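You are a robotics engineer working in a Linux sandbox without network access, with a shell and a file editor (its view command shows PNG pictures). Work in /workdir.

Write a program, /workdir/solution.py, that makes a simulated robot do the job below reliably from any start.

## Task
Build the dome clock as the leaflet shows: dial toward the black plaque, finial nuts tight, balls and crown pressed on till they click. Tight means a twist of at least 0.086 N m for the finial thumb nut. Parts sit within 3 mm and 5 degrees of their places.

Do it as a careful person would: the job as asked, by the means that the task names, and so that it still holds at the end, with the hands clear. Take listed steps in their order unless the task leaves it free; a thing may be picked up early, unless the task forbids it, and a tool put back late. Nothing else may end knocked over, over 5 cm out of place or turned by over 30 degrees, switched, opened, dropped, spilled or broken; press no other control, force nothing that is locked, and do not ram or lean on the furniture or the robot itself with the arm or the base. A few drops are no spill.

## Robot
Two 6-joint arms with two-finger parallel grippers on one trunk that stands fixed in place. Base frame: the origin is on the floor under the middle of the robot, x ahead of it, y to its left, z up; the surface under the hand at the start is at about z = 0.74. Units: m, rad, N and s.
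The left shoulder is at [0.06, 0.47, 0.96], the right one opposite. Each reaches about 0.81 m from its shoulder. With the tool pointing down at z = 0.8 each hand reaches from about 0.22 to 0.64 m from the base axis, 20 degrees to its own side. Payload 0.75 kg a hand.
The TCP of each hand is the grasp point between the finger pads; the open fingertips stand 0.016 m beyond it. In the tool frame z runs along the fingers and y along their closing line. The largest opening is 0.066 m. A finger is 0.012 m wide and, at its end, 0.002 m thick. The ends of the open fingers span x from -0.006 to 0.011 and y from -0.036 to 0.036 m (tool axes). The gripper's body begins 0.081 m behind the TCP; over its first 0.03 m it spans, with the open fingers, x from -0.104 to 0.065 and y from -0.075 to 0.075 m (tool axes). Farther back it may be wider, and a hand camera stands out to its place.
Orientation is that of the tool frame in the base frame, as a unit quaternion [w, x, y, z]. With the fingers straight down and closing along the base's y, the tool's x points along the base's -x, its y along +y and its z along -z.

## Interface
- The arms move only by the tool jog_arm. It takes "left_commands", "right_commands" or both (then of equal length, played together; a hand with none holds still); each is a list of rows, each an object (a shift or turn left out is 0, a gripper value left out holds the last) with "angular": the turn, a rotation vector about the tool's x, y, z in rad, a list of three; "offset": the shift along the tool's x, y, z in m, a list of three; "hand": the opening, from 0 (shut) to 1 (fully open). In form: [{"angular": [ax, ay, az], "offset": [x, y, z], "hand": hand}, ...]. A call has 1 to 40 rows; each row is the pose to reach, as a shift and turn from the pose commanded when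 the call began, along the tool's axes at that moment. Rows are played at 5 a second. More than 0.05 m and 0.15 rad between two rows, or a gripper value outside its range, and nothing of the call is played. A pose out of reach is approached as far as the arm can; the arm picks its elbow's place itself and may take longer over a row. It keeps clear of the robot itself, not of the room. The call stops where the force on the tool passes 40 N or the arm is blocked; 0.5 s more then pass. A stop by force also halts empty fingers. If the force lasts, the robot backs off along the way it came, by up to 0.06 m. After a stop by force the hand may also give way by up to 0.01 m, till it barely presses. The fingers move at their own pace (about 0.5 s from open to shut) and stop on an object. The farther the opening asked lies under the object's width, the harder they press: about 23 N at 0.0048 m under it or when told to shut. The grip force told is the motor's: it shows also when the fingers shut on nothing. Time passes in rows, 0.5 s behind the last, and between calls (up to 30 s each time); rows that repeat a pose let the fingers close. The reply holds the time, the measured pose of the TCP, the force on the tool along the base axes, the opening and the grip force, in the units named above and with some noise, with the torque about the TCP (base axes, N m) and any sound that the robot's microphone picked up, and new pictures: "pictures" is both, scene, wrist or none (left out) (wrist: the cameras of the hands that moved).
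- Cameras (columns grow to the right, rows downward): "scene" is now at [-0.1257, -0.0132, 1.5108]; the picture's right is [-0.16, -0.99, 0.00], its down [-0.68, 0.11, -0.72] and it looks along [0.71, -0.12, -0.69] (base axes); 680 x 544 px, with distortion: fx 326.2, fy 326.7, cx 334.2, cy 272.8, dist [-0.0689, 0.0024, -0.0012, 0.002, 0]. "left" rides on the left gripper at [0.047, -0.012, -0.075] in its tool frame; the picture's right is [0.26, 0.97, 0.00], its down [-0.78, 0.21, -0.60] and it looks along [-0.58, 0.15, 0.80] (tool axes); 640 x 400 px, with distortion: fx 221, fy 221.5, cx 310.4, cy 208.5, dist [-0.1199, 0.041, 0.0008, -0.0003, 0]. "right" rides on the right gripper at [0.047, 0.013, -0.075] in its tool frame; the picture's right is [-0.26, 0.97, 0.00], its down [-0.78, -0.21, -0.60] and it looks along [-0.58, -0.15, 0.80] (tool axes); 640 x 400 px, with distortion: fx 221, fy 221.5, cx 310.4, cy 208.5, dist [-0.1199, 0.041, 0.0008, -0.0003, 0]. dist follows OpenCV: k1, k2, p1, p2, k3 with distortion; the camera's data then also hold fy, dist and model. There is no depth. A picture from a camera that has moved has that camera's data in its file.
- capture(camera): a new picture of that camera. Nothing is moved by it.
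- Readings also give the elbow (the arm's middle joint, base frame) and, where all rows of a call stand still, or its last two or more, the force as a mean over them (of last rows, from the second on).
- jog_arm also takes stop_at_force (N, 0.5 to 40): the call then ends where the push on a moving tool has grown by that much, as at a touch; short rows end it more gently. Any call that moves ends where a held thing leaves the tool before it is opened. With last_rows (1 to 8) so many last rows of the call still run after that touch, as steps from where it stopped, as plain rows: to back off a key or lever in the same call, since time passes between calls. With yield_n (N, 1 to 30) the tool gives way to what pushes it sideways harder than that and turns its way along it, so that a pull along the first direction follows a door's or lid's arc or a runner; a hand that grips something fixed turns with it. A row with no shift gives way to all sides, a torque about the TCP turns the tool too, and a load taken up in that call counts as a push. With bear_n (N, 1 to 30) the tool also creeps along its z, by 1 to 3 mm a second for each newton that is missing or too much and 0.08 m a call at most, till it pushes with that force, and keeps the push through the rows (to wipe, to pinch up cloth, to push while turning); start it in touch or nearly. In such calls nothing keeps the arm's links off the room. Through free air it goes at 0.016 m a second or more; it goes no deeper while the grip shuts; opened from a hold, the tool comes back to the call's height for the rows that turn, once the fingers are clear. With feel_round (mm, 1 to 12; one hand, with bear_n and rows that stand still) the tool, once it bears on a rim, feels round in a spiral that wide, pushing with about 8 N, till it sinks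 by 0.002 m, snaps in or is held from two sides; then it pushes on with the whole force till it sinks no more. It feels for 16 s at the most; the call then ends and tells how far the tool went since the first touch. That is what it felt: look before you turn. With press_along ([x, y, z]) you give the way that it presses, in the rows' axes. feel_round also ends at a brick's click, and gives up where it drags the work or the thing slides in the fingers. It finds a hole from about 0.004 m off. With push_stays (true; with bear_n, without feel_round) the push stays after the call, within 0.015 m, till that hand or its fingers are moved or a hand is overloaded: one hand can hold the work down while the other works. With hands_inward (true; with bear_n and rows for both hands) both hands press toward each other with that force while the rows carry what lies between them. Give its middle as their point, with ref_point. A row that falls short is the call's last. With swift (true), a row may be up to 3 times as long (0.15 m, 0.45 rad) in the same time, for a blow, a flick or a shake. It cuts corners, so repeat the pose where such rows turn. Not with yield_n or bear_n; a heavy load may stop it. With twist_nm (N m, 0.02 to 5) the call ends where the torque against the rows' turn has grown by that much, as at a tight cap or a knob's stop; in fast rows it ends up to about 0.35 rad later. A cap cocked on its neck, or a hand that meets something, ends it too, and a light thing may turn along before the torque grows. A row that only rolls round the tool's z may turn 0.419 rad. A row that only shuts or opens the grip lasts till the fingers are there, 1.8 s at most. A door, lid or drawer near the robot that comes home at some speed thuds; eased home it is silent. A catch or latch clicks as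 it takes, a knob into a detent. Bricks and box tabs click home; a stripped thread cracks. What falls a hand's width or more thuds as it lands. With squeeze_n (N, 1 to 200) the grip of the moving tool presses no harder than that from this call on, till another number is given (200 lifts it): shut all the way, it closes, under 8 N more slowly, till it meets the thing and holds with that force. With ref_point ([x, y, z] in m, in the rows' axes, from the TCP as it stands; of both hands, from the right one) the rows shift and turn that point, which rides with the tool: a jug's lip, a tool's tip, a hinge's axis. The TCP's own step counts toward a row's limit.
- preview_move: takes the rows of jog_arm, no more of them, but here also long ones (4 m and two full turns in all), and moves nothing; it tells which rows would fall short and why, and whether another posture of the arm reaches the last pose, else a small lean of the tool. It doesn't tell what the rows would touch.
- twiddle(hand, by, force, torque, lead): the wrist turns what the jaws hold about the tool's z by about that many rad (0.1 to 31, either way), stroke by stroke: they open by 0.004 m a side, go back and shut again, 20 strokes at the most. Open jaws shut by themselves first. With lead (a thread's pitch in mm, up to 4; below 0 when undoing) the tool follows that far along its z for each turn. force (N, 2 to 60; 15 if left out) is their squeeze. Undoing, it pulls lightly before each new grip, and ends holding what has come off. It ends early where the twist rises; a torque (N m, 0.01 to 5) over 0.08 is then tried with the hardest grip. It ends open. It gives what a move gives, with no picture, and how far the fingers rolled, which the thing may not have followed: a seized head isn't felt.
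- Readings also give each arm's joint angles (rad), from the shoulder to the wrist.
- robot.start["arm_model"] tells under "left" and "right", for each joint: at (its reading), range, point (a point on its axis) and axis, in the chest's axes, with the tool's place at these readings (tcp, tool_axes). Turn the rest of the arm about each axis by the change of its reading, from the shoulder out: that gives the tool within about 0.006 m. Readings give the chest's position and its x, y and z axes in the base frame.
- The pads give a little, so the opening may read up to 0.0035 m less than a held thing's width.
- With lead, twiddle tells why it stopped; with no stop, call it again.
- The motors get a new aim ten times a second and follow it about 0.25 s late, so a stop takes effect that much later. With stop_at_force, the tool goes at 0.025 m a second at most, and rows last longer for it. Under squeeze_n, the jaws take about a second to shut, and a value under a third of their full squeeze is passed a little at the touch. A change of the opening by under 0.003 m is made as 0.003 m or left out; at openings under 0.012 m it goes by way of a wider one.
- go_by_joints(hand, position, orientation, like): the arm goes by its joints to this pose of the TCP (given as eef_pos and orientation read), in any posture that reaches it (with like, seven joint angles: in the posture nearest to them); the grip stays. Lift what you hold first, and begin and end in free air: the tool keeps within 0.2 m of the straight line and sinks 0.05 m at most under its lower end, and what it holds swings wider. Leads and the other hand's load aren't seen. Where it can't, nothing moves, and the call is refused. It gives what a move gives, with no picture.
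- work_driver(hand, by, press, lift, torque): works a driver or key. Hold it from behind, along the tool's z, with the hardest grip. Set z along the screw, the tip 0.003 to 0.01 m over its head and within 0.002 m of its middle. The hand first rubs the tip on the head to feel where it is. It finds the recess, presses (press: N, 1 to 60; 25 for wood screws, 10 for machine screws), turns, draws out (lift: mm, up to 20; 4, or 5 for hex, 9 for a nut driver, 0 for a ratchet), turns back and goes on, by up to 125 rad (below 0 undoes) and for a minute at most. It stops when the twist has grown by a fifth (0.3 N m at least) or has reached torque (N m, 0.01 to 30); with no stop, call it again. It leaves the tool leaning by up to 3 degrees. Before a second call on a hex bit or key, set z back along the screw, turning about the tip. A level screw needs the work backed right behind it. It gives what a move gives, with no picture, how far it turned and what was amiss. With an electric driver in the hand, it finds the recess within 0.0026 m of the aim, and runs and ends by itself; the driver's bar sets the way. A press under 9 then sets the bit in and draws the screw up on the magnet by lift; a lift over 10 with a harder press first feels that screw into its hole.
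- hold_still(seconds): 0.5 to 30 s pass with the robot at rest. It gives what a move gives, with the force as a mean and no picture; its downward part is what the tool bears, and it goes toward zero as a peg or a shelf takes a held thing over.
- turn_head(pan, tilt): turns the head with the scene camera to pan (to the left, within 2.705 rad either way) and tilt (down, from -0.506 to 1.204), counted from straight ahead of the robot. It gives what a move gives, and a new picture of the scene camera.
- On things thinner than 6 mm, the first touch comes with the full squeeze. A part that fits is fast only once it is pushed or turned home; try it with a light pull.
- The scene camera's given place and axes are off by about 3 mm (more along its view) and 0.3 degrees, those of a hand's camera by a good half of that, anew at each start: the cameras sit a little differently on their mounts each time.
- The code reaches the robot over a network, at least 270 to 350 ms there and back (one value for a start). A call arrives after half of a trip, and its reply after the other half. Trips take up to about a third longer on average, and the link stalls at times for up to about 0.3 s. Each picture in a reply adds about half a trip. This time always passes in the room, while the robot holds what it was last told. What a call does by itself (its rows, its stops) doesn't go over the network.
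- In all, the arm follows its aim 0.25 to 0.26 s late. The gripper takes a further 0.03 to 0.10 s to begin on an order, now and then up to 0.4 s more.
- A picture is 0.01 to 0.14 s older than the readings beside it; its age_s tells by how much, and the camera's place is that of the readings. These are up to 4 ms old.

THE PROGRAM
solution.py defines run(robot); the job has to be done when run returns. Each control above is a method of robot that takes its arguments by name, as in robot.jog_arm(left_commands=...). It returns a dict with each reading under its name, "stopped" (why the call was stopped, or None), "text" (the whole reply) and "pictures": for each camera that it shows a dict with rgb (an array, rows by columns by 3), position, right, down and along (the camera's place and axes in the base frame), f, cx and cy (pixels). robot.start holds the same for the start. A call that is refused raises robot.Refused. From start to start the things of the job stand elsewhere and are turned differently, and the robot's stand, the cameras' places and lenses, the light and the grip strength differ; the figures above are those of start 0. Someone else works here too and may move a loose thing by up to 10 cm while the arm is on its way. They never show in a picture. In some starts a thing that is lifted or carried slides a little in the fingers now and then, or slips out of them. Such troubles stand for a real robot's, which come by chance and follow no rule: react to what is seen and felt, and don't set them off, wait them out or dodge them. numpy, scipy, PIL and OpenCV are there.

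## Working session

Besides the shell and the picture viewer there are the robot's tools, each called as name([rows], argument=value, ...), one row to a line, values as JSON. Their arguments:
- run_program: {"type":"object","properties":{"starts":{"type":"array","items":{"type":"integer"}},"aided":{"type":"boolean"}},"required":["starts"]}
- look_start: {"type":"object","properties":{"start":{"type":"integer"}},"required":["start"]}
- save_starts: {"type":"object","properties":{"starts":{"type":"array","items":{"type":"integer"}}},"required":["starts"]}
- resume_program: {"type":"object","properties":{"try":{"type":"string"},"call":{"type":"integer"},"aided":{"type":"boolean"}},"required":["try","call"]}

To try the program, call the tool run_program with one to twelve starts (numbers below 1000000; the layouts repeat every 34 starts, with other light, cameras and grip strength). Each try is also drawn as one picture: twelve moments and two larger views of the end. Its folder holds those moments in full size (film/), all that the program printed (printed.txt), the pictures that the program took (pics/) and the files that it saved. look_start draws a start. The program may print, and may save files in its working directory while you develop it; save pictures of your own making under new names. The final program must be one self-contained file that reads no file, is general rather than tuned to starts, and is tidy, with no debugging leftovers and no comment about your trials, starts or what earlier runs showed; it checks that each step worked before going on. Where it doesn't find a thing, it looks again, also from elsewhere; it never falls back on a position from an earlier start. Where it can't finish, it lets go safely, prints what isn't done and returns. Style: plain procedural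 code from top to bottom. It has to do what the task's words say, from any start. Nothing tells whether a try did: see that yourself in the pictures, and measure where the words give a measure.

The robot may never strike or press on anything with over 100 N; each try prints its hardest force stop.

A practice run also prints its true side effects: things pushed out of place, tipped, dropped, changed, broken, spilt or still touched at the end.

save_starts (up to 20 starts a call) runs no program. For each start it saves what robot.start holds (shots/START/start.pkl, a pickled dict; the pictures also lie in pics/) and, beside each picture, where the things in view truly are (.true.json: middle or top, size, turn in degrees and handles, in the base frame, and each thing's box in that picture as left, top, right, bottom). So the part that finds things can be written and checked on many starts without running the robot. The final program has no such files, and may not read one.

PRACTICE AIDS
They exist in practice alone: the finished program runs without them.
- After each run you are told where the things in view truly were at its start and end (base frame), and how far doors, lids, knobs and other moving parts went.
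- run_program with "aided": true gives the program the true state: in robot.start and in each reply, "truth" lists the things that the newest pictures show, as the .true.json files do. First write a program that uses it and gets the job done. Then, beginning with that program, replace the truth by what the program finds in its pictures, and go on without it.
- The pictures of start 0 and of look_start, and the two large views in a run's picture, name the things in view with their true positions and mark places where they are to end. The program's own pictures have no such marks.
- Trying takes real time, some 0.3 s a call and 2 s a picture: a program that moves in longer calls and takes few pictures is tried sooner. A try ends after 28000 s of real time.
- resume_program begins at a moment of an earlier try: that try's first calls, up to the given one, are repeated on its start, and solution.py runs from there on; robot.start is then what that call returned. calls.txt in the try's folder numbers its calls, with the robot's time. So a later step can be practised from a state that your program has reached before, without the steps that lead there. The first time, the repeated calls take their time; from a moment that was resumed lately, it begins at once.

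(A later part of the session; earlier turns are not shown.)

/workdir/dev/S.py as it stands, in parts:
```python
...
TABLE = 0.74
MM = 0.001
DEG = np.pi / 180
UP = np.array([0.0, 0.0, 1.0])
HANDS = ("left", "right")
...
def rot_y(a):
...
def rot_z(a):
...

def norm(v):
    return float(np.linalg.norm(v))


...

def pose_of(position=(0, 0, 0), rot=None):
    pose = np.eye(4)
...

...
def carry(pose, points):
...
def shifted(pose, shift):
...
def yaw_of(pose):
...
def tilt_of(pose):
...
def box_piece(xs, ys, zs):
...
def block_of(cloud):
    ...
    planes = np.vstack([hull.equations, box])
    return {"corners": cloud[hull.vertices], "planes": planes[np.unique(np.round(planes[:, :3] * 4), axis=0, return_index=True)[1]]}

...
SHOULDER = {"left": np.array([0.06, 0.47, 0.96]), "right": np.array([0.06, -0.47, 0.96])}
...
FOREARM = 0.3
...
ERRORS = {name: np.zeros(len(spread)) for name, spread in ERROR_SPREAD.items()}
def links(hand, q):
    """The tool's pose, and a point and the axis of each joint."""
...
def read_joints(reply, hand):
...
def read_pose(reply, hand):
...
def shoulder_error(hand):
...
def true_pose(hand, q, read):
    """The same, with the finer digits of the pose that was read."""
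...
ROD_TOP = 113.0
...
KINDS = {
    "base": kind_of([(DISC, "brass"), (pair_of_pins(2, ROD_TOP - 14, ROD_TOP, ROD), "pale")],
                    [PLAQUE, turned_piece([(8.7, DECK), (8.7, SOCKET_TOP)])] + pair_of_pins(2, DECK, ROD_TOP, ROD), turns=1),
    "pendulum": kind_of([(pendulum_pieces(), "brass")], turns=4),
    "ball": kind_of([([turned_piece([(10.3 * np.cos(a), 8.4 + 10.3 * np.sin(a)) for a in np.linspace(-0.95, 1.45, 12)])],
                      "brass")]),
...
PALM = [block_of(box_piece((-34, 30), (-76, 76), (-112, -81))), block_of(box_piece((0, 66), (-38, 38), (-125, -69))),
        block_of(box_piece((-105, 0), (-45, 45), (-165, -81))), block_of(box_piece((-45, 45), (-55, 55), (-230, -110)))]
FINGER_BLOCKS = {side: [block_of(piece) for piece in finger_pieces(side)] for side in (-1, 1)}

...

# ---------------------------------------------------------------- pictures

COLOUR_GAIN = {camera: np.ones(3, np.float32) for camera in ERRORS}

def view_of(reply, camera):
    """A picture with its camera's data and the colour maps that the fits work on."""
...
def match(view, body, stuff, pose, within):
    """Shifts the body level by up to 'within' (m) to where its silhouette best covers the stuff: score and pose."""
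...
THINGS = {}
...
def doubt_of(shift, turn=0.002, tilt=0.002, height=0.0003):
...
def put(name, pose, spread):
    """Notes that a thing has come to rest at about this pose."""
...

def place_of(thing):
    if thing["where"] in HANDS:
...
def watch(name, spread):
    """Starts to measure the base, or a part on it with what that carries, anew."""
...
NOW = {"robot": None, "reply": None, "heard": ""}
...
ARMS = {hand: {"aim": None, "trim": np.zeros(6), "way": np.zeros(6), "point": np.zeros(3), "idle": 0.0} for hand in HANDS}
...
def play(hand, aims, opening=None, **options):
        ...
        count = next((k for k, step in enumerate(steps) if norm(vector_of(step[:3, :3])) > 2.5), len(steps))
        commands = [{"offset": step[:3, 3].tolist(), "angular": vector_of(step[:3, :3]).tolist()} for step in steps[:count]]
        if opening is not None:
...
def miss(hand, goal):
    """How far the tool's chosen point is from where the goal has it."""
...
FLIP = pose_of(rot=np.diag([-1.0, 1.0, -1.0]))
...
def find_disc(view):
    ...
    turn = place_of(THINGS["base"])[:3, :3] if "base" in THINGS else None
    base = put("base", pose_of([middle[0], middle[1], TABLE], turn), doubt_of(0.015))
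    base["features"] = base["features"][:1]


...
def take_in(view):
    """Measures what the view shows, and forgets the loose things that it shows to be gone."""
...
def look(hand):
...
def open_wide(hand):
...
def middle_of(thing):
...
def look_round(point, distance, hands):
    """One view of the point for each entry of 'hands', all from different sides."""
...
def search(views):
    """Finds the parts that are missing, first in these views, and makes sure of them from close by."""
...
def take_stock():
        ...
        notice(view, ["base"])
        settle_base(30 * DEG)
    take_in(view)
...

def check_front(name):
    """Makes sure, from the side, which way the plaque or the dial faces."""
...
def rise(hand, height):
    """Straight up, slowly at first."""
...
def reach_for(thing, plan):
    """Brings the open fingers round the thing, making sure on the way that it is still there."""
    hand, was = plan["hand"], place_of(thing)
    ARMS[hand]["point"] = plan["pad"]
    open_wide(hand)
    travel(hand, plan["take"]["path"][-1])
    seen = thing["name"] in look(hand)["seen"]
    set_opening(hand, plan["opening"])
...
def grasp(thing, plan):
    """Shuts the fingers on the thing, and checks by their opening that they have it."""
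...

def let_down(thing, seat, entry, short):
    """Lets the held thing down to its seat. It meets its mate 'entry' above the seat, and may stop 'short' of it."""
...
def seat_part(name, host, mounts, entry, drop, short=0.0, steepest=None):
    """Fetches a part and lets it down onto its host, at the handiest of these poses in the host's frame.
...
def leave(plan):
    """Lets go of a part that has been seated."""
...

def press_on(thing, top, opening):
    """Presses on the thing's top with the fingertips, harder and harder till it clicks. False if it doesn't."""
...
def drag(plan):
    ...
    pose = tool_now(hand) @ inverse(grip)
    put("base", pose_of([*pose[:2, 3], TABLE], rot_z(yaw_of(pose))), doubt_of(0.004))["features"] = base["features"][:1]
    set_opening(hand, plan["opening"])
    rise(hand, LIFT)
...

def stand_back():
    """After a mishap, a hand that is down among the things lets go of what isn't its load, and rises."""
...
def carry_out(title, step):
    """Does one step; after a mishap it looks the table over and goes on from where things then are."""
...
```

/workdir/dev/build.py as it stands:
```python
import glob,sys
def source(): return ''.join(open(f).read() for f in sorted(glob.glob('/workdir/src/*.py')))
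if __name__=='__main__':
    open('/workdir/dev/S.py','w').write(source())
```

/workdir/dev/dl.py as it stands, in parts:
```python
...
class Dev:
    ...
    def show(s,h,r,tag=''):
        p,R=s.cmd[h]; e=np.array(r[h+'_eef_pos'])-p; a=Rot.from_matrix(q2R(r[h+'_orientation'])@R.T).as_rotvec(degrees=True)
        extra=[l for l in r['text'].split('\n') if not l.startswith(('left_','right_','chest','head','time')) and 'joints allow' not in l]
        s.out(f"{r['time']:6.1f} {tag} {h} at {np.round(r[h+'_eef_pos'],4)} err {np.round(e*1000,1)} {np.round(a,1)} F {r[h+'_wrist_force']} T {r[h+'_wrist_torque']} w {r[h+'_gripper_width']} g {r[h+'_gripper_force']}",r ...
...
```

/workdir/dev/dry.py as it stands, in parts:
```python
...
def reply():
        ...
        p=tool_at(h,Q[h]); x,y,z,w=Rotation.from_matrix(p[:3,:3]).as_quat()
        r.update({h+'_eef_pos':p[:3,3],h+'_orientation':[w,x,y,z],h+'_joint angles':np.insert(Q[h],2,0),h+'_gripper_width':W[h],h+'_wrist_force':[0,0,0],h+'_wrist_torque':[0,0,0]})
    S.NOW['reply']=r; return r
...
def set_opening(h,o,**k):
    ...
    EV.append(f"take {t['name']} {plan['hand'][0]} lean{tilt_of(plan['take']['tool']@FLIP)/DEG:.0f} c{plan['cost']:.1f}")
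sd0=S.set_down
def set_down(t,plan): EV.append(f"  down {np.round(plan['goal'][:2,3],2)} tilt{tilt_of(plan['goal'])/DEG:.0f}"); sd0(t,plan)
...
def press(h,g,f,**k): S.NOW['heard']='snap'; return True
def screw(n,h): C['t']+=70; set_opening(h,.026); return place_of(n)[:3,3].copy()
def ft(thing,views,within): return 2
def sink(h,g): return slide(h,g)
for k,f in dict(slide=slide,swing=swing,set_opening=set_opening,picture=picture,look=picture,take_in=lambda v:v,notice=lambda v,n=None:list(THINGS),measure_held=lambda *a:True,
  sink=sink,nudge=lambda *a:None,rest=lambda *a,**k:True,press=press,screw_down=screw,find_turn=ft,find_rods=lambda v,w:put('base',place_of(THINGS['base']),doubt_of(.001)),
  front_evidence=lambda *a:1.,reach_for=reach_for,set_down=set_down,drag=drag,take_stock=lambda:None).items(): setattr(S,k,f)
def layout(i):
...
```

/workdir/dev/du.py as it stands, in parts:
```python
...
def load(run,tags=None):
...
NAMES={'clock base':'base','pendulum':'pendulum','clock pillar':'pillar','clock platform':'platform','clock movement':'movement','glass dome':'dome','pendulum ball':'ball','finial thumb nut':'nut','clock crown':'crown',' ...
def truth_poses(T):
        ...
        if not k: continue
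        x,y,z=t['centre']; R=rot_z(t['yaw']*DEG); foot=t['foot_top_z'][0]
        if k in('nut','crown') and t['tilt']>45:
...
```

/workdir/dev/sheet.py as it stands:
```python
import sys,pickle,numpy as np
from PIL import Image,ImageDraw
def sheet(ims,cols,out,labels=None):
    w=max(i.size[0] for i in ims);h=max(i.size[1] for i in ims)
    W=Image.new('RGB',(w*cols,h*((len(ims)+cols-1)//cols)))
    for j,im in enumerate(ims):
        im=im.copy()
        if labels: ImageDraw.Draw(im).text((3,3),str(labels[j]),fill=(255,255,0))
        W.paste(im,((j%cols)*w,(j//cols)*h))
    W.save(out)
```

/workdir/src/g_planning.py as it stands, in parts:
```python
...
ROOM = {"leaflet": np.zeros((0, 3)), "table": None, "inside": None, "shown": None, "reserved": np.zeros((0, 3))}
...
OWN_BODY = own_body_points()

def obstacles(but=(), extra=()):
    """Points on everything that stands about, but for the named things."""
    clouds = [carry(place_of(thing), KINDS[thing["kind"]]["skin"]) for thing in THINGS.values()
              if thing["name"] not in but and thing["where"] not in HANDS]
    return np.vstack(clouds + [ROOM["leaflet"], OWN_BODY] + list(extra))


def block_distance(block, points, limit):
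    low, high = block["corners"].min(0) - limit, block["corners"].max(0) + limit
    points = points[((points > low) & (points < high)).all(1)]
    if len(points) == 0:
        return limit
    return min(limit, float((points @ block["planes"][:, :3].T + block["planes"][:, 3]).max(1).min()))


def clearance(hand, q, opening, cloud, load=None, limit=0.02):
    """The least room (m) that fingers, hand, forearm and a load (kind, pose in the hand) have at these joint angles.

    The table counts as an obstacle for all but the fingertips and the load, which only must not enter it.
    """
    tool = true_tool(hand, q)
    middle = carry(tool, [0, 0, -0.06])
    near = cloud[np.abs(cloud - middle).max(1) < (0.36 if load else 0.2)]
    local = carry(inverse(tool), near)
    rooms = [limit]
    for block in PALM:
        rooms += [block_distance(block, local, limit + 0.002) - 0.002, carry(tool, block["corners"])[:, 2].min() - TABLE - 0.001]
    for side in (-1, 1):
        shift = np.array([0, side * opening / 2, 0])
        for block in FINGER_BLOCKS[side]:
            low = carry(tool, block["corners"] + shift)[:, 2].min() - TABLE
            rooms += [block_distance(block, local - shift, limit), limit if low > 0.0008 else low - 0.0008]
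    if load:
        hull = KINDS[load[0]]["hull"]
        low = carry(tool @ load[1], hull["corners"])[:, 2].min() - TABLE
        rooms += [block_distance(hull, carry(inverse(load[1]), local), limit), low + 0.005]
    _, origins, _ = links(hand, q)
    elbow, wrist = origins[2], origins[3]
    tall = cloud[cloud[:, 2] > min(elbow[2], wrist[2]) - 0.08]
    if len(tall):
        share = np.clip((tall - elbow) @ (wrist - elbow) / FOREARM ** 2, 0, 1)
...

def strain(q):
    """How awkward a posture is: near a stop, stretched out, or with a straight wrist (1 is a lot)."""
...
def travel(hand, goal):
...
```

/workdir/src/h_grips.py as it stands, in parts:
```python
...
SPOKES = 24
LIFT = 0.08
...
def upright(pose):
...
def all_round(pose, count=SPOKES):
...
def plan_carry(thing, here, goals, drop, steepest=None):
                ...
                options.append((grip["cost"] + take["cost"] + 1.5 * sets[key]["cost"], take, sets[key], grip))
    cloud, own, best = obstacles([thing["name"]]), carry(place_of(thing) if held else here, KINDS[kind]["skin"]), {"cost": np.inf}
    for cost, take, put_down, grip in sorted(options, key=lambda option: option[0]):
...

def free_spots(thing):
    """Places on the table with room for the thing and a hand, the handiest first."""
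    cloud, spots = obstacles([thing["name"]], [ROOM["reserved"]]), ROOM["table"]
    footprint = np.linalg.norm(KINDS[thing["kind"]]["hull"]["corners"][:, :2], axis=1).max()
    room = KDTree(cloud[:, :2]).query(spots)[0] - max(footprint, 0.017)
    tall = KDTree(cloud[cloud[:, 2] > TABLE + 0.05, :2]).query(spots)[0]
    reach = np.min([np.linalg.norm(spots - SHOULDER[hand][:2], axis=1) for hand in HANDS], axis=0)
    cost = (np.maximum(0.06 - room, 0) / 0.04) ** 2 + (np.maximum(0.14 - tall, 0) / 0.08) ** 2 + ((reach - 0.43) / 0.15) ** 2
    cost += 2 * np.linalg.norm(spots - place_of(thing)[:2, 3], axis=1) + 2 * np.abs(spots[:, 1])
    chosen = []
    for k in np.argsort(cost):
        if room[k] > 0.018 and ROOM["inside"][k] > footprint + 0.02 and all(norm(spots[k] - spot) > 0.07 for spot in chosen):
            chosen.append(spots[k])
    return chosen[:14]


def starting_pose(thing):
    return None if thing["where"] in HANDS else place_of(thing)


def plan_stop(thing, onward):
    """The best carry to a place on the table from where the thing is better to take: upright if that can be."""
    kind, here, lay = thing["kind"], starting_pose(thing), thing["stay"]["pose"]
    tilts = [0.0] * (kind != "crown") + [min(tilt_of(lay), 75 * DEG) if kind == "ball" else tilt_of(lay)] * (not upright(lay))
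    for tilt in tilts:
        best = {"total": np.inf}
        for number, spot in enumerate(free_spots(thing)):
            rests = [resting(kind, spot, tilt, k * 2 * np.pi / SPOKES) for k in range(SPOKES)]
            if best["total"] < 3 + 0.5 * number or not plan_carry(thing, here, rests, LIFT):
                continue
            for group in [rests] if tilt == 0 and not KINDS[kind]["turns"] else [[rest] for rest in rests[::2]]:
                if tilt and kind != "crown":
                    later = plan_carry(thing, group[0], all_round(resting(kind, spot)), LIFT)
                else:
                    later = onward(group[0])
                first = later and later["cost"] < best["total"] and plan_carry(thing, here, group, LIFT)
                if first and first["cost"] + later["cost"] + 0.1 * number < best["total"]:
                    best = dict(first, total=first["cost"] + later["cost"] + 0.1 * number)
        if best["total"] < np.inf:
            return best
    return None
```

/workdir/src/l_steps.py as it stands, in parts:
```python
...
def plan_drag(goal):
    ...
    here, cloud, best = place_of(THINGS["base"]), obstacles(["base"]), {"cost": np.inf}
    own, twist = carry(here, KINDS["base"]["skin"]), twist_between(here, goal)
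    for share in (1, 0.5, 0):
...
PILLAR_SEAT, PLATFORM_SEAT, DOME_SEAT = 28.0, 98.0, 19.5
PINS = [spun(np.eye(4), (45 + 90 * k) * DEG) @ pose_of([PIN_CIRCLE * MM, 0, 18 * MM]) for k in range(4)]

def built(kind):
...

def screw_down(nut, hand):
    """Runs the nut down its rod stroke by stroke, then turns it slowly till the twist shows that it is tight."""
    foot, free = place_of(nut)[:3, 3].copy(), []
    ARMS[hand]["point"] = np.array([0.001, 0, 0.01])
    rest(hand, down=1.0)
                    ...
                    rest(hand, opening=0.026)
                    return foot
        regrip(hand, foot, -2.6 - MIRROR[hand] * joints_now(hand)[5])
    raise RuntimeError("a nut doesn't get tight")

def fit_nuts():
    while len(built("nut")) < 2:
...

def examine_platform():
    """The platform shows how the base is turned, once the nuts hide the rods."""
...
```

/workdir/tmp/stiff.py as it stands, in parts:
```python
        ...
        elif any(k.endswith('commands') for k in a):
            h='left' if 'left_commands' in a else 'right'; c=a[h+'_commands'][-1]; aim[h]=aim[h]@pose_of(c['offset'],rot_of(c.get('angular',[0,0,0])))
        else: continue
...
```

```bash
cd /workdir; python - <<'EOF'
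def sub(p,a,b,n=1):
    p='/workdir/src/'+p+'.py'; s=open(p).read(); assert s.count(a)>=1,(p,a); open(p,'w').write(s.replace(a,b) if n==0 else s.replace(a,b,n))
sub('a_geometry','''def norm(v):
    return float(np.linalg.norm(v))''','''def norm(v):
    return float(np.dot(v, v)) ** 0.5''')
sub('a_geometry','''    return {"corners": cloud[hull.vertices], "planes": planes[np.unique(np.round(planes[:, :3] * 4), axis=0, return_index=True)[1]]}''',
'''    distinct = np.unique(np.round(planes[:, :3] * 4), axis=0, return_index=True)[1]
    return {"corners": cloud[hull.vertices], "planes": planes[distinct], "low": cloud.min(0), "high": cloud.max(0)}''')
s=open('/workdir/src/g_planning.py').read()
a=s.index('def obstacles'); b=s.index('def strain')
s=s[:a]+'''def obstacles(but=(), extra=()):
    """Points on everything that stands about, but for the named things; a row each for x, y and z."""
    clouds = [carry(place_of(thing), KINDS[thing["kind"]]["skin"]) for thing in THINGS.values()
              if thing["name"] not in but and thing["where"] not in HANDS]
    return np.vstack(clouds + [ROOM["leaflet"], OWN_BODY] + list(extra)).T.copy()


def boxed(cloud, low, high):
    return cloud.compress(((cloud > low[:, None]) & (cloud < high[:, None])).all(0), axis=1)


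def seen_from(pose, cloud):
    return pose[:3, :3].T @ (cloud - pose[:3, 3:])


def block_distance(block, cloud, limit):
    cloud = boxed(cloud, block["low"] - limit, block["high"] + limit)
    return float((block["planes"][:, :3] @ cloud + block["planes"][:, 3:]).max(0).min(initial=limit))


def height_of(block, pose):
    """How high the block's lowest corner is above the table."""
    return (block["corners"] @ pose[2, :3]).min() + pose[2, 3] - TABLE


def clearance(hand, q, opening, cloud, load=None, limit=0.02):
    """The least room (m) that fingers, hand, forearm and a load (kind, pose in the hand) have at these joint angles.

    The table counts as an obstacle for all but the fingertips and the load, which only must not enter it.
    """
    tool, origins, _ = links(hand, q + ERRORS[hand][:6])
    tool, rooms = shoulder_error(hand) @ tool, [limit]
    corners = carry(tool, HAND_BOX)
    local = seen_from(tool, boxed(cloud, corners.min(0) - limit, corners.max(0) + limit))
    for block in PALM:
        rooms += [block_distance(block, local, limit + 0.002) - 0.002, height_of(block, tool) - 0.001]
    for side in (-1, 1):
        finger = pose_of([0, side * opening / 2, 0])
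        for block in FINGER_BLOCKS[side]:
            low = height_of(block, tool @ finger) - 0.0008
            rooms += [block_distance(block, local - finger[:3, 3:], limit), limit if low > 0 else low]
    if load:
        hull, pose = KINDS[load[0]]["hull"], tool @ load[1]
        corners = carry(pose, hull["corners"])
        local = seen_from(pose, boxed(cloud, corners.min(0) - limit, corners.max(0) + limit))
        rooms += [block_distance(hull, local, limit), height_of(hull, pose) + 0.005]
    elbow, wrist = origins[2], origins[3]
    tall = boxed(cloud, np.minimum(elbow, wrist) - 0.08, np.maximum(elbow, wrist) + 0.08).T - elbow
    share = np.clip(tall @ (wrist - elbow) / FOREARM ** 2, 0, 1)
    return min(*rooms, np.linalg.norm(tall - share[:, None] * (wrist - elbow), axis=1).min(initial=1.0) - 0.05)


'''+s[b:]
open('/workdir/src/g_planning.py','w').write(s)
sub('c_parts','''FINGER_BLOCKS =''','''HAND_BOX = box_piece((-105, 66), (-76, 76), (-230, 16))
FINGER_BLOCKS =''')
sub('h_grips','''carry(place_of(thing) if held else here, KINDS[kind]["skin"]), {"cost": np.inf}''','''carry(place_of(thing) if held else here, KINDS[kind]["skin"]).T, {"cost": np.inf}''')
sub('l_steps','''carry(here, KINDS["base"]["skin"]), twist''','''carry(here, KINDS["base"]["skin"]).T, twist''')
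s=open('/workdir/src/h_grips.py').read()
a=s.index('def free_spots')
s=s[:a]+'''def free_spots(thing):
    """Places on the table with room for the thing and a hand, the handiest first."""
    cloud, spots = obstacles([thing["name"]], [ROOM["reserved"]]).T, ROOM["table"]
    footprint = np.linalg.norm(KINDS[thing["kind"]]["hull"]["corners"][:, :2], axis=1).max()
    room = KDTree(cloud[:, :2]).query(spots, distance_upper_bound=0.2)[0] - max(footprint, 0.017)
    tall = KDTree(cloud[cloud[:, 2] > TABLE + 0.05, :2]).query(spots, distance_upper_bound=0.2)[0]
    reach = np.min([np.linalg.norm(spots - SHOULDER[hand][:2], axis=1) for hand in HANDS], axis=0)
    cost = (np.maximum(0.06 - room, 0) / 0.04) ** 2 + (np.maximum(0.14 - tall, 0) / 0.08) ** 2 + ((reach - 0.43) / 0.15) ** 2
    cost += np.linalg.norm(spots - place_of(thing)[:2, 3], axis=1) + 2 * np.abs(spots[:, 1])
    cost[(room < 0.018) | (ROOM["inside"] < footprint + 0.02)] = np.inf
    chosen = []
    while len(chosen) < 24 and cost.min() < np.inf:
        chosen.append(spots[cost.argmin()])
        cost[np.linalg.norm(spots - chosen[-1], axis=1) < 0.065] = np.inf
    return chosen


def starting_pose(thing):
    return None if thing["where"] in HANDS else place_of(thing)


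def plan_stop(thing, onward):
    """The best carry to a place on the table from where 'onward' has a plan, or else to one where it can be stood up."""
    kind, here, lay = thing["kind"], starting_pose(thing), thing["stay"]["pose"]
    spots, tilt = free_spots(thing), min(tilt_of(lay), 75 * DEG) if kind == "ball" else tilt_of(lay)

    def stand_up(pose):
        return plan_carry(thing, pose, all_round(resting(kind, pose[:2, 3])), LIFT)

    ways = [(0.0, onward)] if upright(lay) else [(tilt, onward), (0.0, onward), (tilt, stand_up)]
    for tilt, then in ways[:1] if kind == "crown" else ways:
        best = {"total": np.inf}
        for number, spot in enumerate(spots):
            rests = [resting(kind, spot, tilt, k * 2 * np.pi / SPOKES) for k in range(SPOKES)]
            if best["total"] < 3 + 0.5 * number or not plan_carry(thing, here, rests, LIFT):
                continue
            for group in [rests] if tilt == 0 and not KINDS[kind]["turns"] else [[rest] for rest in rests[::2]]:
                later = then(group[0])
                first = later and later["cost"] < best["total"] and plan_carry(thing, here, group, LIFT)
                if first and first["cost"] + later["cost"] + 0.1 * number < best["total"]:
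                    best = dict(first, total=first["cost"] + later["cost"] + 0.1 * number)
        if best["total"] < np.inf:
            return best
    return None
'''
open('/workdir/src/h_grips.py','w').write(s)

# nut: put on with any grip, then taken afresh from above
s=open('/workdir/src/l_steps.py').read()
a=s.index('def fit_nuts'); b=s.index('def examine_platform')
s=s[:a]+'''def tighten(nut):
    """Takes a nut that sits on its rod from above and screws it down; the base may slide meanwhile."""
    pose = shifted(place_of(nut), NUT_STOP * UP)
    plan = plan_carry(nut, pose, [pose], LIFT, steepest=0)
    if not plan:
        raise RuntimeError("no hand can turn a nut")
    watch("base", doubt_of(0.001, 0.015))
    grasp(nut, dict(plan, grip=shifted(plan["grip"], NUT_STOP * UP)))
    was, foot = place_of(nut)[:3, 3], place_of(nut)[:3, 3].copy()
    try:
        screw_down(plan["hand"], foot)
        nut["tight"] = True
    finally:
        put("base", shifted(place_of(THINGS["base"]), foot - was), doubt_of(0.008))["features"] = KINDS["base"]["features"][:1]
    rise(plan["hand"], 0.06)


def fit_nuts():
    while True:
        if THINGS["base"]["features"] is not KINDS["base"]["features"]:
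            for view in look_round(middle_of(THINGS["base"]), 0.16, [HANDS, HANDS]):
                take_in(view)
            examine_platform()
        slack = [nut for nut in built("nut") if not nut["tight"]]
        rods = vacant(on_rods(PLATFORM_SEAT + 3), "base", "nut")
        if slack:
            tighten(slack[0])
        elif rods:
            name = next_of("nut")
            THINGS[name]["tight"] = False
            leave(seat_part(name, "base", [pose for rod in rods for pose in all_round(rod)],
                            (ROD_TOP - PLATFORM_SEAT - 3) * MM, 0.06, short=NUT_STOP))
        else:
            return


'''+s[b:]
s=s.replace('''def screw_down(nut, hand):''','''def screw_down(hand, foot):''').replace('''    foot, free = place_of(nut)[:3, 3].copy(), []
''','''    free = []
''').replace('''                    return foot
''','''                    return
''').replace('''PINS = [''','''NUT_STOP = 0.005  # a nut slides down its rod till it is so far above the platform
PINS = [''')
open('/workdir/src/l_steps.py','w').write(s)
sub('k_handling','''    hand, was = plan["hand"], place_of(thing)
    ARMS[hand]["point"] = plan["pad"]
    open_wide(hand)
    travel(hand, plan["take"]["path"][-1])
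    seen = thing["name"] in look(hand)["seen"]''','''    hand, was = plan["hand"], place_of(thing)
    ARMS[hand]["point"] = plan["pad"]
    open_wide(hand)
    travel(hand, plan["take"]["path"][-1])
    seen = thing["name"] in look(hand)["seen"] or thing["where"] == "built"''')
s=open('/workdir/dev/dry.py').read()
s=s.replace("def screw(n,h): C['t']+=70; set_opening(h,.026); return place_of(n)[:3,3].copy()","def screw(h,f): C['t']+=70; set_opening(h,.026)")
open('/workdir/dev/dry.py','w').write(s)
EOF
timeout 550 python dev/dry.py -v 0 12
```

```text
0 ok sim 1760 cpu [11, 0, 5, 0, 1, 0, 5, 1, 0, 0, 0] downs 6 drags 2 maxc 4.3 [0.38 0.  ] -88
   take pendulum r lean30 c1.2;   down [ 0.34 -0.24] tilt0; take movement r lean0 c0.7;   down [ 0.47 -0.45] tilt0; take ball 1 r lean15 c0.9;   down [ 0.5  -0.19] tilt0; take ball 2 r lean15 c0.8;   down [ 0.32 -0.12] tilt0; take nut 2 r lean0 c0.8;   down [ 0.46 -0.28] tilt90; take base r lean60 c4.3;   drag [ 0.61 -0.07] 2 -> [0.38 0.  ] -43; take base r lean15 c0.4;   drag [0.38 0.  ] -43 -> [0.38 0.  ] -88; take pendulum r lean15 c0.8; take ball 2 r lean30 c1.6; take ball 1 r lean0 c2.1; take ball 3 l lean30 c1.8; take ball 4 l lean0 c2.1; take pillar 2 l lean0 c0.8; take pillar 1 l lean15 c1.2; take platform l lean15 c1.4; take nut 1 r lean50 c3.1; take nut 1 l lean0 c1.0; take nut 2 r lean0 c0.7;   down [ 0.36 -0.22] tilt90; take nut 2 r lean50 c3.1; take nut 2 r lean0 c1.0; take movement r lean15 c1.4; take crown r lean50 c2.6; take dome r lean40 c1.5
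12 ok sim 1530 cpu [3, 0, 6, 0, 1, 0, 14, 1, 8, 0, 0] downs 3 drags 1 maxc 3.1 [ 0.35 -0.01] 112
   take base l lean0 c0.4;   drag [0.39 0.03] 172 -> [ 0.35 -0.01] 112; take pendulum l lean15 c0.9; take ball 2 l lean15 c2.2; take ball 4 l lean15 c1.9; take ball 3 l lean30 c1.6; take ball 1 l lean15 c1.8; take pillar 2 l lean0 c0.8; take pillar 1 l lean15 c1.2; take platform l lean0 c1.4; take nut 2 r lean15 c1.0;   down [ 0.45 -0.31] tilt90; take nut 2 r lean50 c3.0; take nut 2 l lean0 c0.9; take nut 1 r lean15 c3.1;   down [ 0.45 -0.31] tilt90; take nut 1 r lean50 c3.1; take nut 1 r lean0 c1.0; take movement r lean15 c0.9; take crown l lean15 c3.1;   down [0.25 0.11] tilt90; take crown l lean40 c2.6; take dome r lean40 c1.4
```

```bash
cd /workdir; (python dev/dry.py $(seq 1 2 33) > tmp/dry_a.txt 2>&1 &) ; python - <<'EOF'
def sub(p,a,b,n=1):
    p='/workdir/src/'+p+'.py'; s=open(p).read(); assert s.count(a)>=1,(p,a); open(p,'w').write(s.replace(a,b) if n==0 else s.replace(a,b,n))
sub('e_world','''def place_of(thing):''','''def put_disc(pose, shift):
    """Notes that the base has moved, and that only its round disc can be fitted till its turn is found again."""
    put("base", pose, doubt_of(shift))["features"] = KINDS["base"]["features"][:1]


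def turn_known():
    return len(THINGS["base"]["features"]) > 1


def place_of(thing):''')
sub('i_finding','''    base = put("base", pose_of([middle[0], middle[1], TABLE], turn), doubt_of(0.015))
    base["features"] = base["features"][:1]
''','''    put_disc(pose_of([middle[0], middle[1], TABLE], turn), 0.015)
''')
sub('l_steps','''    put("base", pose_of([*pose[:2, 3], TABLE], rot_z(yaw_of(pose))), doubt_of(0.004))["features"] = base["features"][:1]
''','''    put_disc(pose_of([*pose[:2, 3], TABLE], rot_z(yaw_of(pose))), 0.004)
''')
sub('l_steps','''        put("base", shifted(place_of(THINGS["base"]), foot - was), doubt_of(0.008))["features"] = KINDS["base"]["features"][:1]
''','''        put_disc(shifted(place_of(THINGS["base"]), foot - was), 0.008)
''')
sub('l_steps','''        if THINGS["base"]["features"] is not KINDS["base"]["features"]:''','''        if not turn_known():''')
EOF
cat > dev/H.py <<'EOF'
"""dev harness: logs every call, keeps replies (pictures included) for later."""
import sys, time, traceback, os
sys.path.insert(0,'/workdir/dev')
from du import *
import S
L={'f':None,'n':0,'replies':[],'tag':'','t0':0,'depth':0}
def say(*a,show=False):
    print(*a,file=L['f'],flush=True)
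    if show: print(*a)
def tag(t): L['tag']=t; say('##',t)
def brief(r,h):
    p=S.true_pose(h,read_joints(r,h),read_pose(r,h))
    return f"{h[0].upper()} {np.round(p[:3,3]*1000,1)} F{r[h+'_wrist_force']} T{r[h+'_wrist_torque']} w{r[h+'_gripper_width']*1000:.1f} g{r[h+'_gripper_force']}"
class Proxy:
    def __init__(s,robot): s.robot=robot; s.start=robot.start; s.Refused=robot.Refused
    def __getattr__(s,control):
        def call(**a):
            try: r=getattr(s.robot,control)(**a)
            except s.robot.Refused as e:
                say('REFUSED',control,str(e)[:150]); L['n']+=L.get('count_refused',0); raise
            L['n']+=1
            h=a.get('hand') or ('left' if 'left_commands' in a else 'right' if 'right_commands' in a else None)
            extra=[l for l in r['text'].split('\n') if l and not l.startswith(('left_','right_','chest','head','time')) and 'joints allow' not in l]
            opts={k:v for k,v in a.items() if not k.endswith('commands') and k not in('hand','position','orientation','like') and v!='none'}
            say(f"{L['n']:4d} {r.get('time',0):6.1f}/{time.time()-L['t0']:.0f} {control[:6]}{len(a.get(str(h)+'_commands',[]))}",brief(r,h) if h and h+'_eef_pos' in r else '',opts or '',r['stopped'] or '',extra or '')
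            k=dict(r,tag=L['tag'],n=L['n'],errors={c:e.copy() for c,e in S.ERRORS.items()},args=a); k.pop('text')
            if r.get('pictures'):
                k['things']={t['name']:(t['kind'],t['where'],S.place_of(t)) for t in S.THINGS.values()}
                k['pictures']={c:dict(p,rgb=cv2.imencode('.jpg',p['rgb'][...,::-1],[cv2.IMWRITE_JPEG_QUALITY,97,cv2.IMWRITE_JPEG_SAMPLING_FACTOR,cv2.IMWRITE_JPEG_SAMPLING_FACTOR_444])[1]) for c,p in r['pictures'].items()}
            L['replies'].append(k); L['time']=r.get('time',L.get('time',0))
            if r.get('truth'): L['truth']=r['truth']
            return r
        return call
def short(x):
    if isinstance(x,dict):
        if 'name' in x: return x['name']
        if 'cost' in x and 'hand' in x:
            t=x.get('take',{}).get('tool'); u=x.get('set',{}).get('tool')
            return f"<{x['hand'][0]} c{x['cost']:.1f}"+''.join(f" lean{tilt_of(p@FLIP)/DEG:.0f}" for p in (t,u) if p is not None)+'>'
        if 'camera' in x: return 'view'+str(x.get('seen',''))
        return 'dict'
    if isinstance(x,np.ndarray): return str(np.round(x[:3,3]*1000,1))+f'y{yaw_of(x)/DEG:.1f}t{tilt_of(x)/DEG:.1f}' if x.shape==(4,4) else str(np.round(x,4)) if x.size<7 else 'arr'
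    if isinstance(x,(list,tuple)): return str(list(x)) if all(isinstance(y,str) for y in x) else f'[{len(x)}]'
    if isinstance(x,float): return f'{x:.4f}'
    return '' if callable(x) else str(x)
def trace(name,after=None,before=True):
    f=getattr(S,name)
    def g(*a,**k):
        if before: say('>',name,*[short(x) for x in a])
        out=f(*a,**k)
        if after: say('<',name,after(out,*a))
        return out
    setattr(S,name,g)
def state(names=None): return '; '.join(f"{t['name']}:{t['where'][0]} {short(place_of(t))}" for t in S.THINGS.values() if names is None or t['name'] in names)
def begin(robot,n=0):
    robot=Proxy(robot)
    L.update(f=open('log.txt','w'),n=n,replies=[],t0=time.time())
    S.NOW.update(robot=robot,reply=robot.start)
    for h in HANDS: S.ARMS[h]['aim']=read_pose(robot.start,h)
    L['replies'].append(dict(robot.start,tag='start',n=n))
    S.print=lambda *a: say('!!',L['n'],*a,show=True)
    for n in ('take','set_down','seat_part','let_down','leave','drag','settle_base','tighten','take_stock','stand_back','search','preview','bring'): trace(n)
    trace('press_on',lambda o,*a:o); trace('examine',lambda o,*a:short(place_of(o)))
    trace('check_front',lambda o,n:state([n])); trace('front_evidence',lambda o,*a:'%.2f'%o,False)
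    trace('notice',lambda o,*a:' '.join(x.replace(' ','') for x in o),False)
    trace('measure_held',lambda o,t,*a:f"{o} {short(t['in_hand'])}",False)
    trace('find',lambda o,n,v:state(n),False); trace('find_turn',lambda o,t,*a:f"{o} {short(place_of(t))}",False)
    trace('find_rods',lambda o,*a:state(['base']),False)
    trace('align',lambda o,h,g,*a:f"{o} miss {np.round(miss(h,g)*1e3,1)}",False); trace('lower',lambda o,h,g,*a:f"{o} miss {np.round(miss(h,g)*1e3,1)}",False)
    return robot
def end():
    pickle.dump(L['replies'],open('log.pkl','wb')); say('calls %d sim %.0f real %.0f'%(L['n'],L.get('time',0),time.time()-L['t0']),show=True)
STATE=('THINGS','STAYS','DOUBT','ERRORS','ARMS','ROOM','COLOUR_GAIN')
def checkpoint(name):
    pickle.dump((L['n'],{k:getattr(S,k) for k in STATE}),open(f'ck_{name}.pkl','wb')); say('CHECKPOINT',name,L['n'],'|',state())
def restore(path):
    n,d=pickle.load(open(path,'rb')); L['n']=n
    for k,v in d.items():
        o=getattr(S,k)
        if isinstance(o,list): o[:]=v
        else: o.clear(); o.update(v)
def guarded(f):
    def run(robot):
        robot=begin(robot)
        try: f(robot)
        except Exception: say(traceback.format_exc()[-700:],show=True)
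        finally: end()
    return run
def job(first=0,last=99,attempts=None):
    if attempts: S.ATTEMPTS=attempts
    for k,(title,step) in enumerate(S.STEPS):
        if first<=k<=last:
            tag(title)
            if not S.carry_out(title,step):
                say('FAILED at',title,show=True); checkpoint('fail'); return
            checkpoint(str(k))
def replies(run):
    R=pickle.load(open(glob.glob(f'/workdir/runs/{run}*/log.pkl')[0],'rb'))
    return {r['n']:r for r in R}
def view_at(R,n,cam=None,errors=True):
    r=R[n]; cam=cam or list(r['pictures'])[0]; p=r['pictures'][cam]
    if p['rgb'].ndim<3: p['rgb']=cv2.imdecode(p['rgb'],1)[...,::-1]
    if errors and 'errors' in r:
        for c,e in r['errors'].items(): S.ERRORS[c]=e.copy()
    v=view_of(r,cam); v['n']=n; v['tag']=r['tag']; v['things']=r.get('things'); return v
def ori(az,lean=0): return rot_z(az*DEG)@rot_y(-lean*DEG)@FLIP[:3,:3]
def true(*names):
    for t in L.get('truth',[]):
        if NAMES.get(t['name']) in names: say('   TRUE',t['name'],t['centre'],'yaw',t['yaw'],'tilt',t['tilt'],t['foot_top_z'])
EOF
cat > dev/lg.py <<'EOF'
"""lg.py run [from] [to] [T] [s]: compact log (s: steps only)"""
import sys,re,glob
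a=int(sys.argv[2]) if len(sys.argv)>2 else 0; b=int(sys.argv[3]) if len(sys.argv)>3 else 99999; n=0; out=[]; steps='s' in sys.argv[4:]
for l in open(glob.glob(f'/workdir/runs/{sys.argv[1]}*/log.txt')[0]):
    m=re.match(r' *(\d+) +[\d./]+ (\w+) ',l)
    if m: n=int(m.group(1))
    if not a<=n<=b: continue
    if steps and (m and not re.search(r"\['|stop",l) or l.startswith(('< notice','< lower','< align','< measure_held True','> bring','> preview','> leave'))): continue
    l=re.sub(r", 'press_along': \[[^]]*\]","",l.rstrip()); l=re.sub(r' T\[[^]]*\]','',l) if 'T' not in sys.argv[4:] else l; l=l.replace("{'pictures': 'wrist'}",'pic').replace('jog_ar','j'); l=re.sub(r' +',' ',l)
    l=re.sub(r' [\d.]+/\d+ ',' ',l); l=re.sub(r' g[\d.]+','',l) if 'g' not in sys.argv[4:] else l
    if l.startswith('<') and out and not steps: out[-1]+=' '+l
    else: out.append((f'{n} ' if steps and not m else '')+l)
print('\n'.join(x[:(700 if 'CHECKP' in x and 'c' in sys.argv[4:] else 30 if 'CHECKP' in x else 300)] for x in out))
EOF
cat > solution.py <<'EOF'
import sys; sys.path.insert(0,'/workdir/dev')
from H import *
@guarded
def run(robot):
    job(0,3,attempts=2)
EOF
python -c "
import sys; sys.path.insert(0,'dev')
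import H"
```

```text
(no output)
```

run_program(starts=[46,114,116], aided=true)

```text
start 46: the program ran to its end; ended at 894 s after 472 calls; force stops 0; side effects: none; picture: runs/028_start46/film.png
truly, at the start (base frame, m): clock base middle [0.392, 0.031, 0.796], turned 172.0 degrees; pendulum middle [0.521, 0.209, 0.772], turned 101.0 degrees; clock pillar middle [0.387, 0.372, 0.783], turned -98.0 degrees; clock pillar middle [0.38, 0.317, 0.783], turned -98.0 degrees; clock platform middle [0.44, 0.33, 0.766], turned -98.0 degrees; clock movement middle [0.478, -0.171, 0.776], turned 145.0 degrees; glass dome middle [0.633, -0.269, 0.851], turned -78.0 degrees; pendulum ball middle [0.43, 0.474, 0.749], turned 40.0 degrees; pendulum ball middle [0.258, 0.04, 0.749], turned -6.0 degrees; pendulum ball middle [0.346, 0.463, 0.749], turned 121.0 degrees; pendulum ball middle [0.566, 0.276, 0.749], turned -46.0 degrees; finial thumb nut middle [0.537, -0.074, 0.748], turned 97.0 degrees; finial thumb nut middle [0.493, -0.102, 0.748], turned 136.0 degrees; clock crown middle [0.237, -0.023, 0.748], turned 57.0 degrees; crown block middle [0.31, -0.24, 0.749], turned -90.0 degrees; clock parts board middle [0.376, 0.288, 0.751], turned -98.0 degrees
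truly, at the end (base frame, m): clock base middle [0.368, 0.01, 0.796], turned 139.0 degrees; pendulum middle [0.367, 0.009, 0.8], turned 53.0 degrees; clock pillar middle [0.387, 0.372, 0.783], turned -98.0 degrees; clock pillar middle [0.38, 0.317, 0.783], turned -98.0 degrees; clock platform middle [0.44, 0.33, 0.766], turned -98.0 degrees; clock movement middle [0.478, -0.171, 0.776], turned 145.0 degrees; glass dome middle [0.633, -0.269, 0.851], turned -78.0 degrees; pendulum ball middle [0.392, 0.013, 0.796], turned 97.0 degrees; pendulum ball middle [0.37, -0.015, 0.796], turned -20.0 degrees; pendulum ball middle [0.342, 0.006, 0.796], turned -43.0 degrees; pendulum ball middle [0.364, 0.034, 0.796], turned 145.0 degrees; finial thumb nut middle [0.537, -0.074, 0.748], turned 97.0 degrees; finial thumb nut middle [0.493, -0.102, 0.748], turned 136.0 degrees; clock crown middle [0.237, -0.023, 0.748], turned 57.0 degrees; clock parts board middle [0.376, 0.288, 0.751], turned -98.0 degrees; crown block middle [0.31, -0.24, 0.749], turned -90.0 degrees
calls 471 sim 894 real 644

start 114: the program ran to its end; ended at 798 s after 456 calls; force stops 0; side effects: none; picture: runs/028_start114/film.png
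truly, at the start (base frame, m): clock base middle [0.392, 0.031, 0.796], turned 172.0 degrees; pendulum middle [0.521, 0.209, 0.772], turned 101.0 degrees; clock pillar middle [0.387, 0.372, 0.783], turned -98.0 degrees; clock pillar middle [0.38, 0.317, 0.783], turned -98.0 degrees; clock platform middle [0.44, 0.33, 0.766], turned -98.0 degrees; clock movement middle [0.478, -0.171, 0.776], turned 145.0 degrees; glass dome middle [0.633, -0.269, 0.851], turned -78.0 degrees; pendulum ball middle [0.43, 0.474, 0.749], turned 40.0 degrees; pendulum ball middle [0.258, 0.04, 0.749], turned -6.0 degrees; pendulum ball middle [0.346, 0.463, 0.749], turned 121.0 degrees; pendulum ball middle [0.566, 0.276, 0.749], turned -46.0 degrees; finial thumb nut middle [0.537, -0.074, 0.748], turned 97.0 degrees; finial thumb nut middle [0.493, -0.102, 0.748], turned 136.0 degrees; clock crown middle [0.237, -0.023, 0.748], turned 57.0 degrees; crown block middle [0.31, -0.24, 0.749], turned -90.0 degrees; clock parts board middle [0.376, 0.288, 0.751], turned -98.0 degrees
truly, at the end (base frame, m): clock base middle [0.363, -0.003, 0.796], turned 123.0 degrees; pendulum middle [0.361, -0.003, 0.8], turned 19.0 degrees; clock pillar middle [0.387, 0.372, 0.783], turned -98.0 degrees; clock pillar middle [0.38, 0.317, 0.783], turned -98.0 degrees; clock platform middle [0.44, 0.33, 0.766], turned -98.0 degrees; clock movement middle [0.478, -0.171, 0.776], turned 145.0 degrees; glass dome middle [0.633, -0.269, 0.851], turned -78.0 degrees; pendulum ball middle [0.384, -0.014, 0.796], turned -152.0 degrees; pendulum ball middle [0.372, 0.02, 0.796], turned -82.0 degrees; pendulum ball middle [0.339, 0.008, 0.796], turned -8.0 degrees; pendulum ball middle [0.351, -0.025,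 0.796], turned -27.0 degrees; finial thumb nut middle [0.537, -0.074, 0.748], turned 97.0 degrees; finial thumb nut middle [0.493, -0.102, 0.748], turned 136.0 degrees; clock crown middle [0.237, -0.023, 0.748], turned 57.0 degrees; crown block middle [0.31, -0.24, 0.749], turned -90.0 degrees; clock parts board middle [0.376, 0.288, 0.751], turned -98.0 degrees
calls 456 sim 798 real 595

start 116: the program ran to its end; ended at 683 s after 388 calls; force stops 0; side effects: none; picture: runs/028_start116/film.png
truly, at the start (base frame, m): clock base middle [0.519, -0.002, 0.796], turned -98.0 degrees; pendulum middle [0.464, 0.189, 0.78], turned 106.0 degrees; clock pillar middle [0.501, 0.384, 0.783], turned -81.0 degrees; clock pillar middle [0.51, 0.329, 0.783], turned -81.0 degrees; clock platform middle [0.564, 0.359, 0.766], turned -81.0 degrees; clock movement middle [0.288, -0.213, 0.776], turned -113.0 degrees; glass dome middle [0.539, -0.272, 0.851], turned -100.0 degrees; pendulum ball middle [0.362, 0.233, 0.749], turned 134.0 degrees; pendulum ball middle [0.31, 0.068, 0.749], turned -167.0 degrees; pendulum ball middle [0.259, 0.286, 0.749], turned -96.0 degrees; pendulum ball middle [0.313, 0.248, 0.749], turned 94.0 degrees; finial thumb nut middle [0.342, -0.118, 0.748], turned -149.0 degrees; finial thumb nut middle [0.364, -0.032, 0.748], turned -165.0 degrees; clock crown middle [0.291, -0.37, 0.748], turned -56.0 degrees; clock parts board middle [0.514, 0.3, 0.751], turned -81.0 degrees; crown block middle [0.31, -0.29, 0.749], turned -90.0 degrees
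truly, at the end (base frame, m): clock base middle [0.325, 0.009, 0.796], turned -93.0 degrees; pendulum middle [0.324, 0.01, 0.8], turned 88.0 degrees; clock pillar middle [0.501, 0.384, 0.783], turned -81.0 degrees; clock pillar middle [0.51, 0.329, 0.783], turned -81.0 degrees; clock movement middle [0.288, -0.213, 0.776], turned -113.0 degrees; glass dome middle [0.539, -0.272, 0.851], turned -100.0 degrees; pendulum ball middle [0.223, -0.062, 0.75], turned 147.0 degrees; pendulum ball middle [0.307, 0.028, 0.794], turned -14.0 degrees; pendulum ball middle [0.259, 0.286, 0.749], turned -96.0 degrees; pendulum ball middle [0.313, 0.248, 0.749], turned 94.0 degrees; finial thumb nut middle [0.342, -0.118, 0.748], turned -149.0 degrees; finial thumb nut middle [0.409, -0.163, 0.748], turned -53.0 degrees; clock crown middle [0.291, -0.37, 0.748], turned -56.0 degrees; crown block middle [0.31, -0.29, 0.749], turned -90.0 degrees; clock parts board middle [0.514, 0.3, 0.751], turned -81.0 degrees; leaflet middle [0.758, 0.022, 0.873], turned -82.0 degrees
!! 340 At the balls: a ball doesn't click.
!! 388 At the balls: a ball doesn't click.
FAILED at the balls
calls 388 sim 683 real 496
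```

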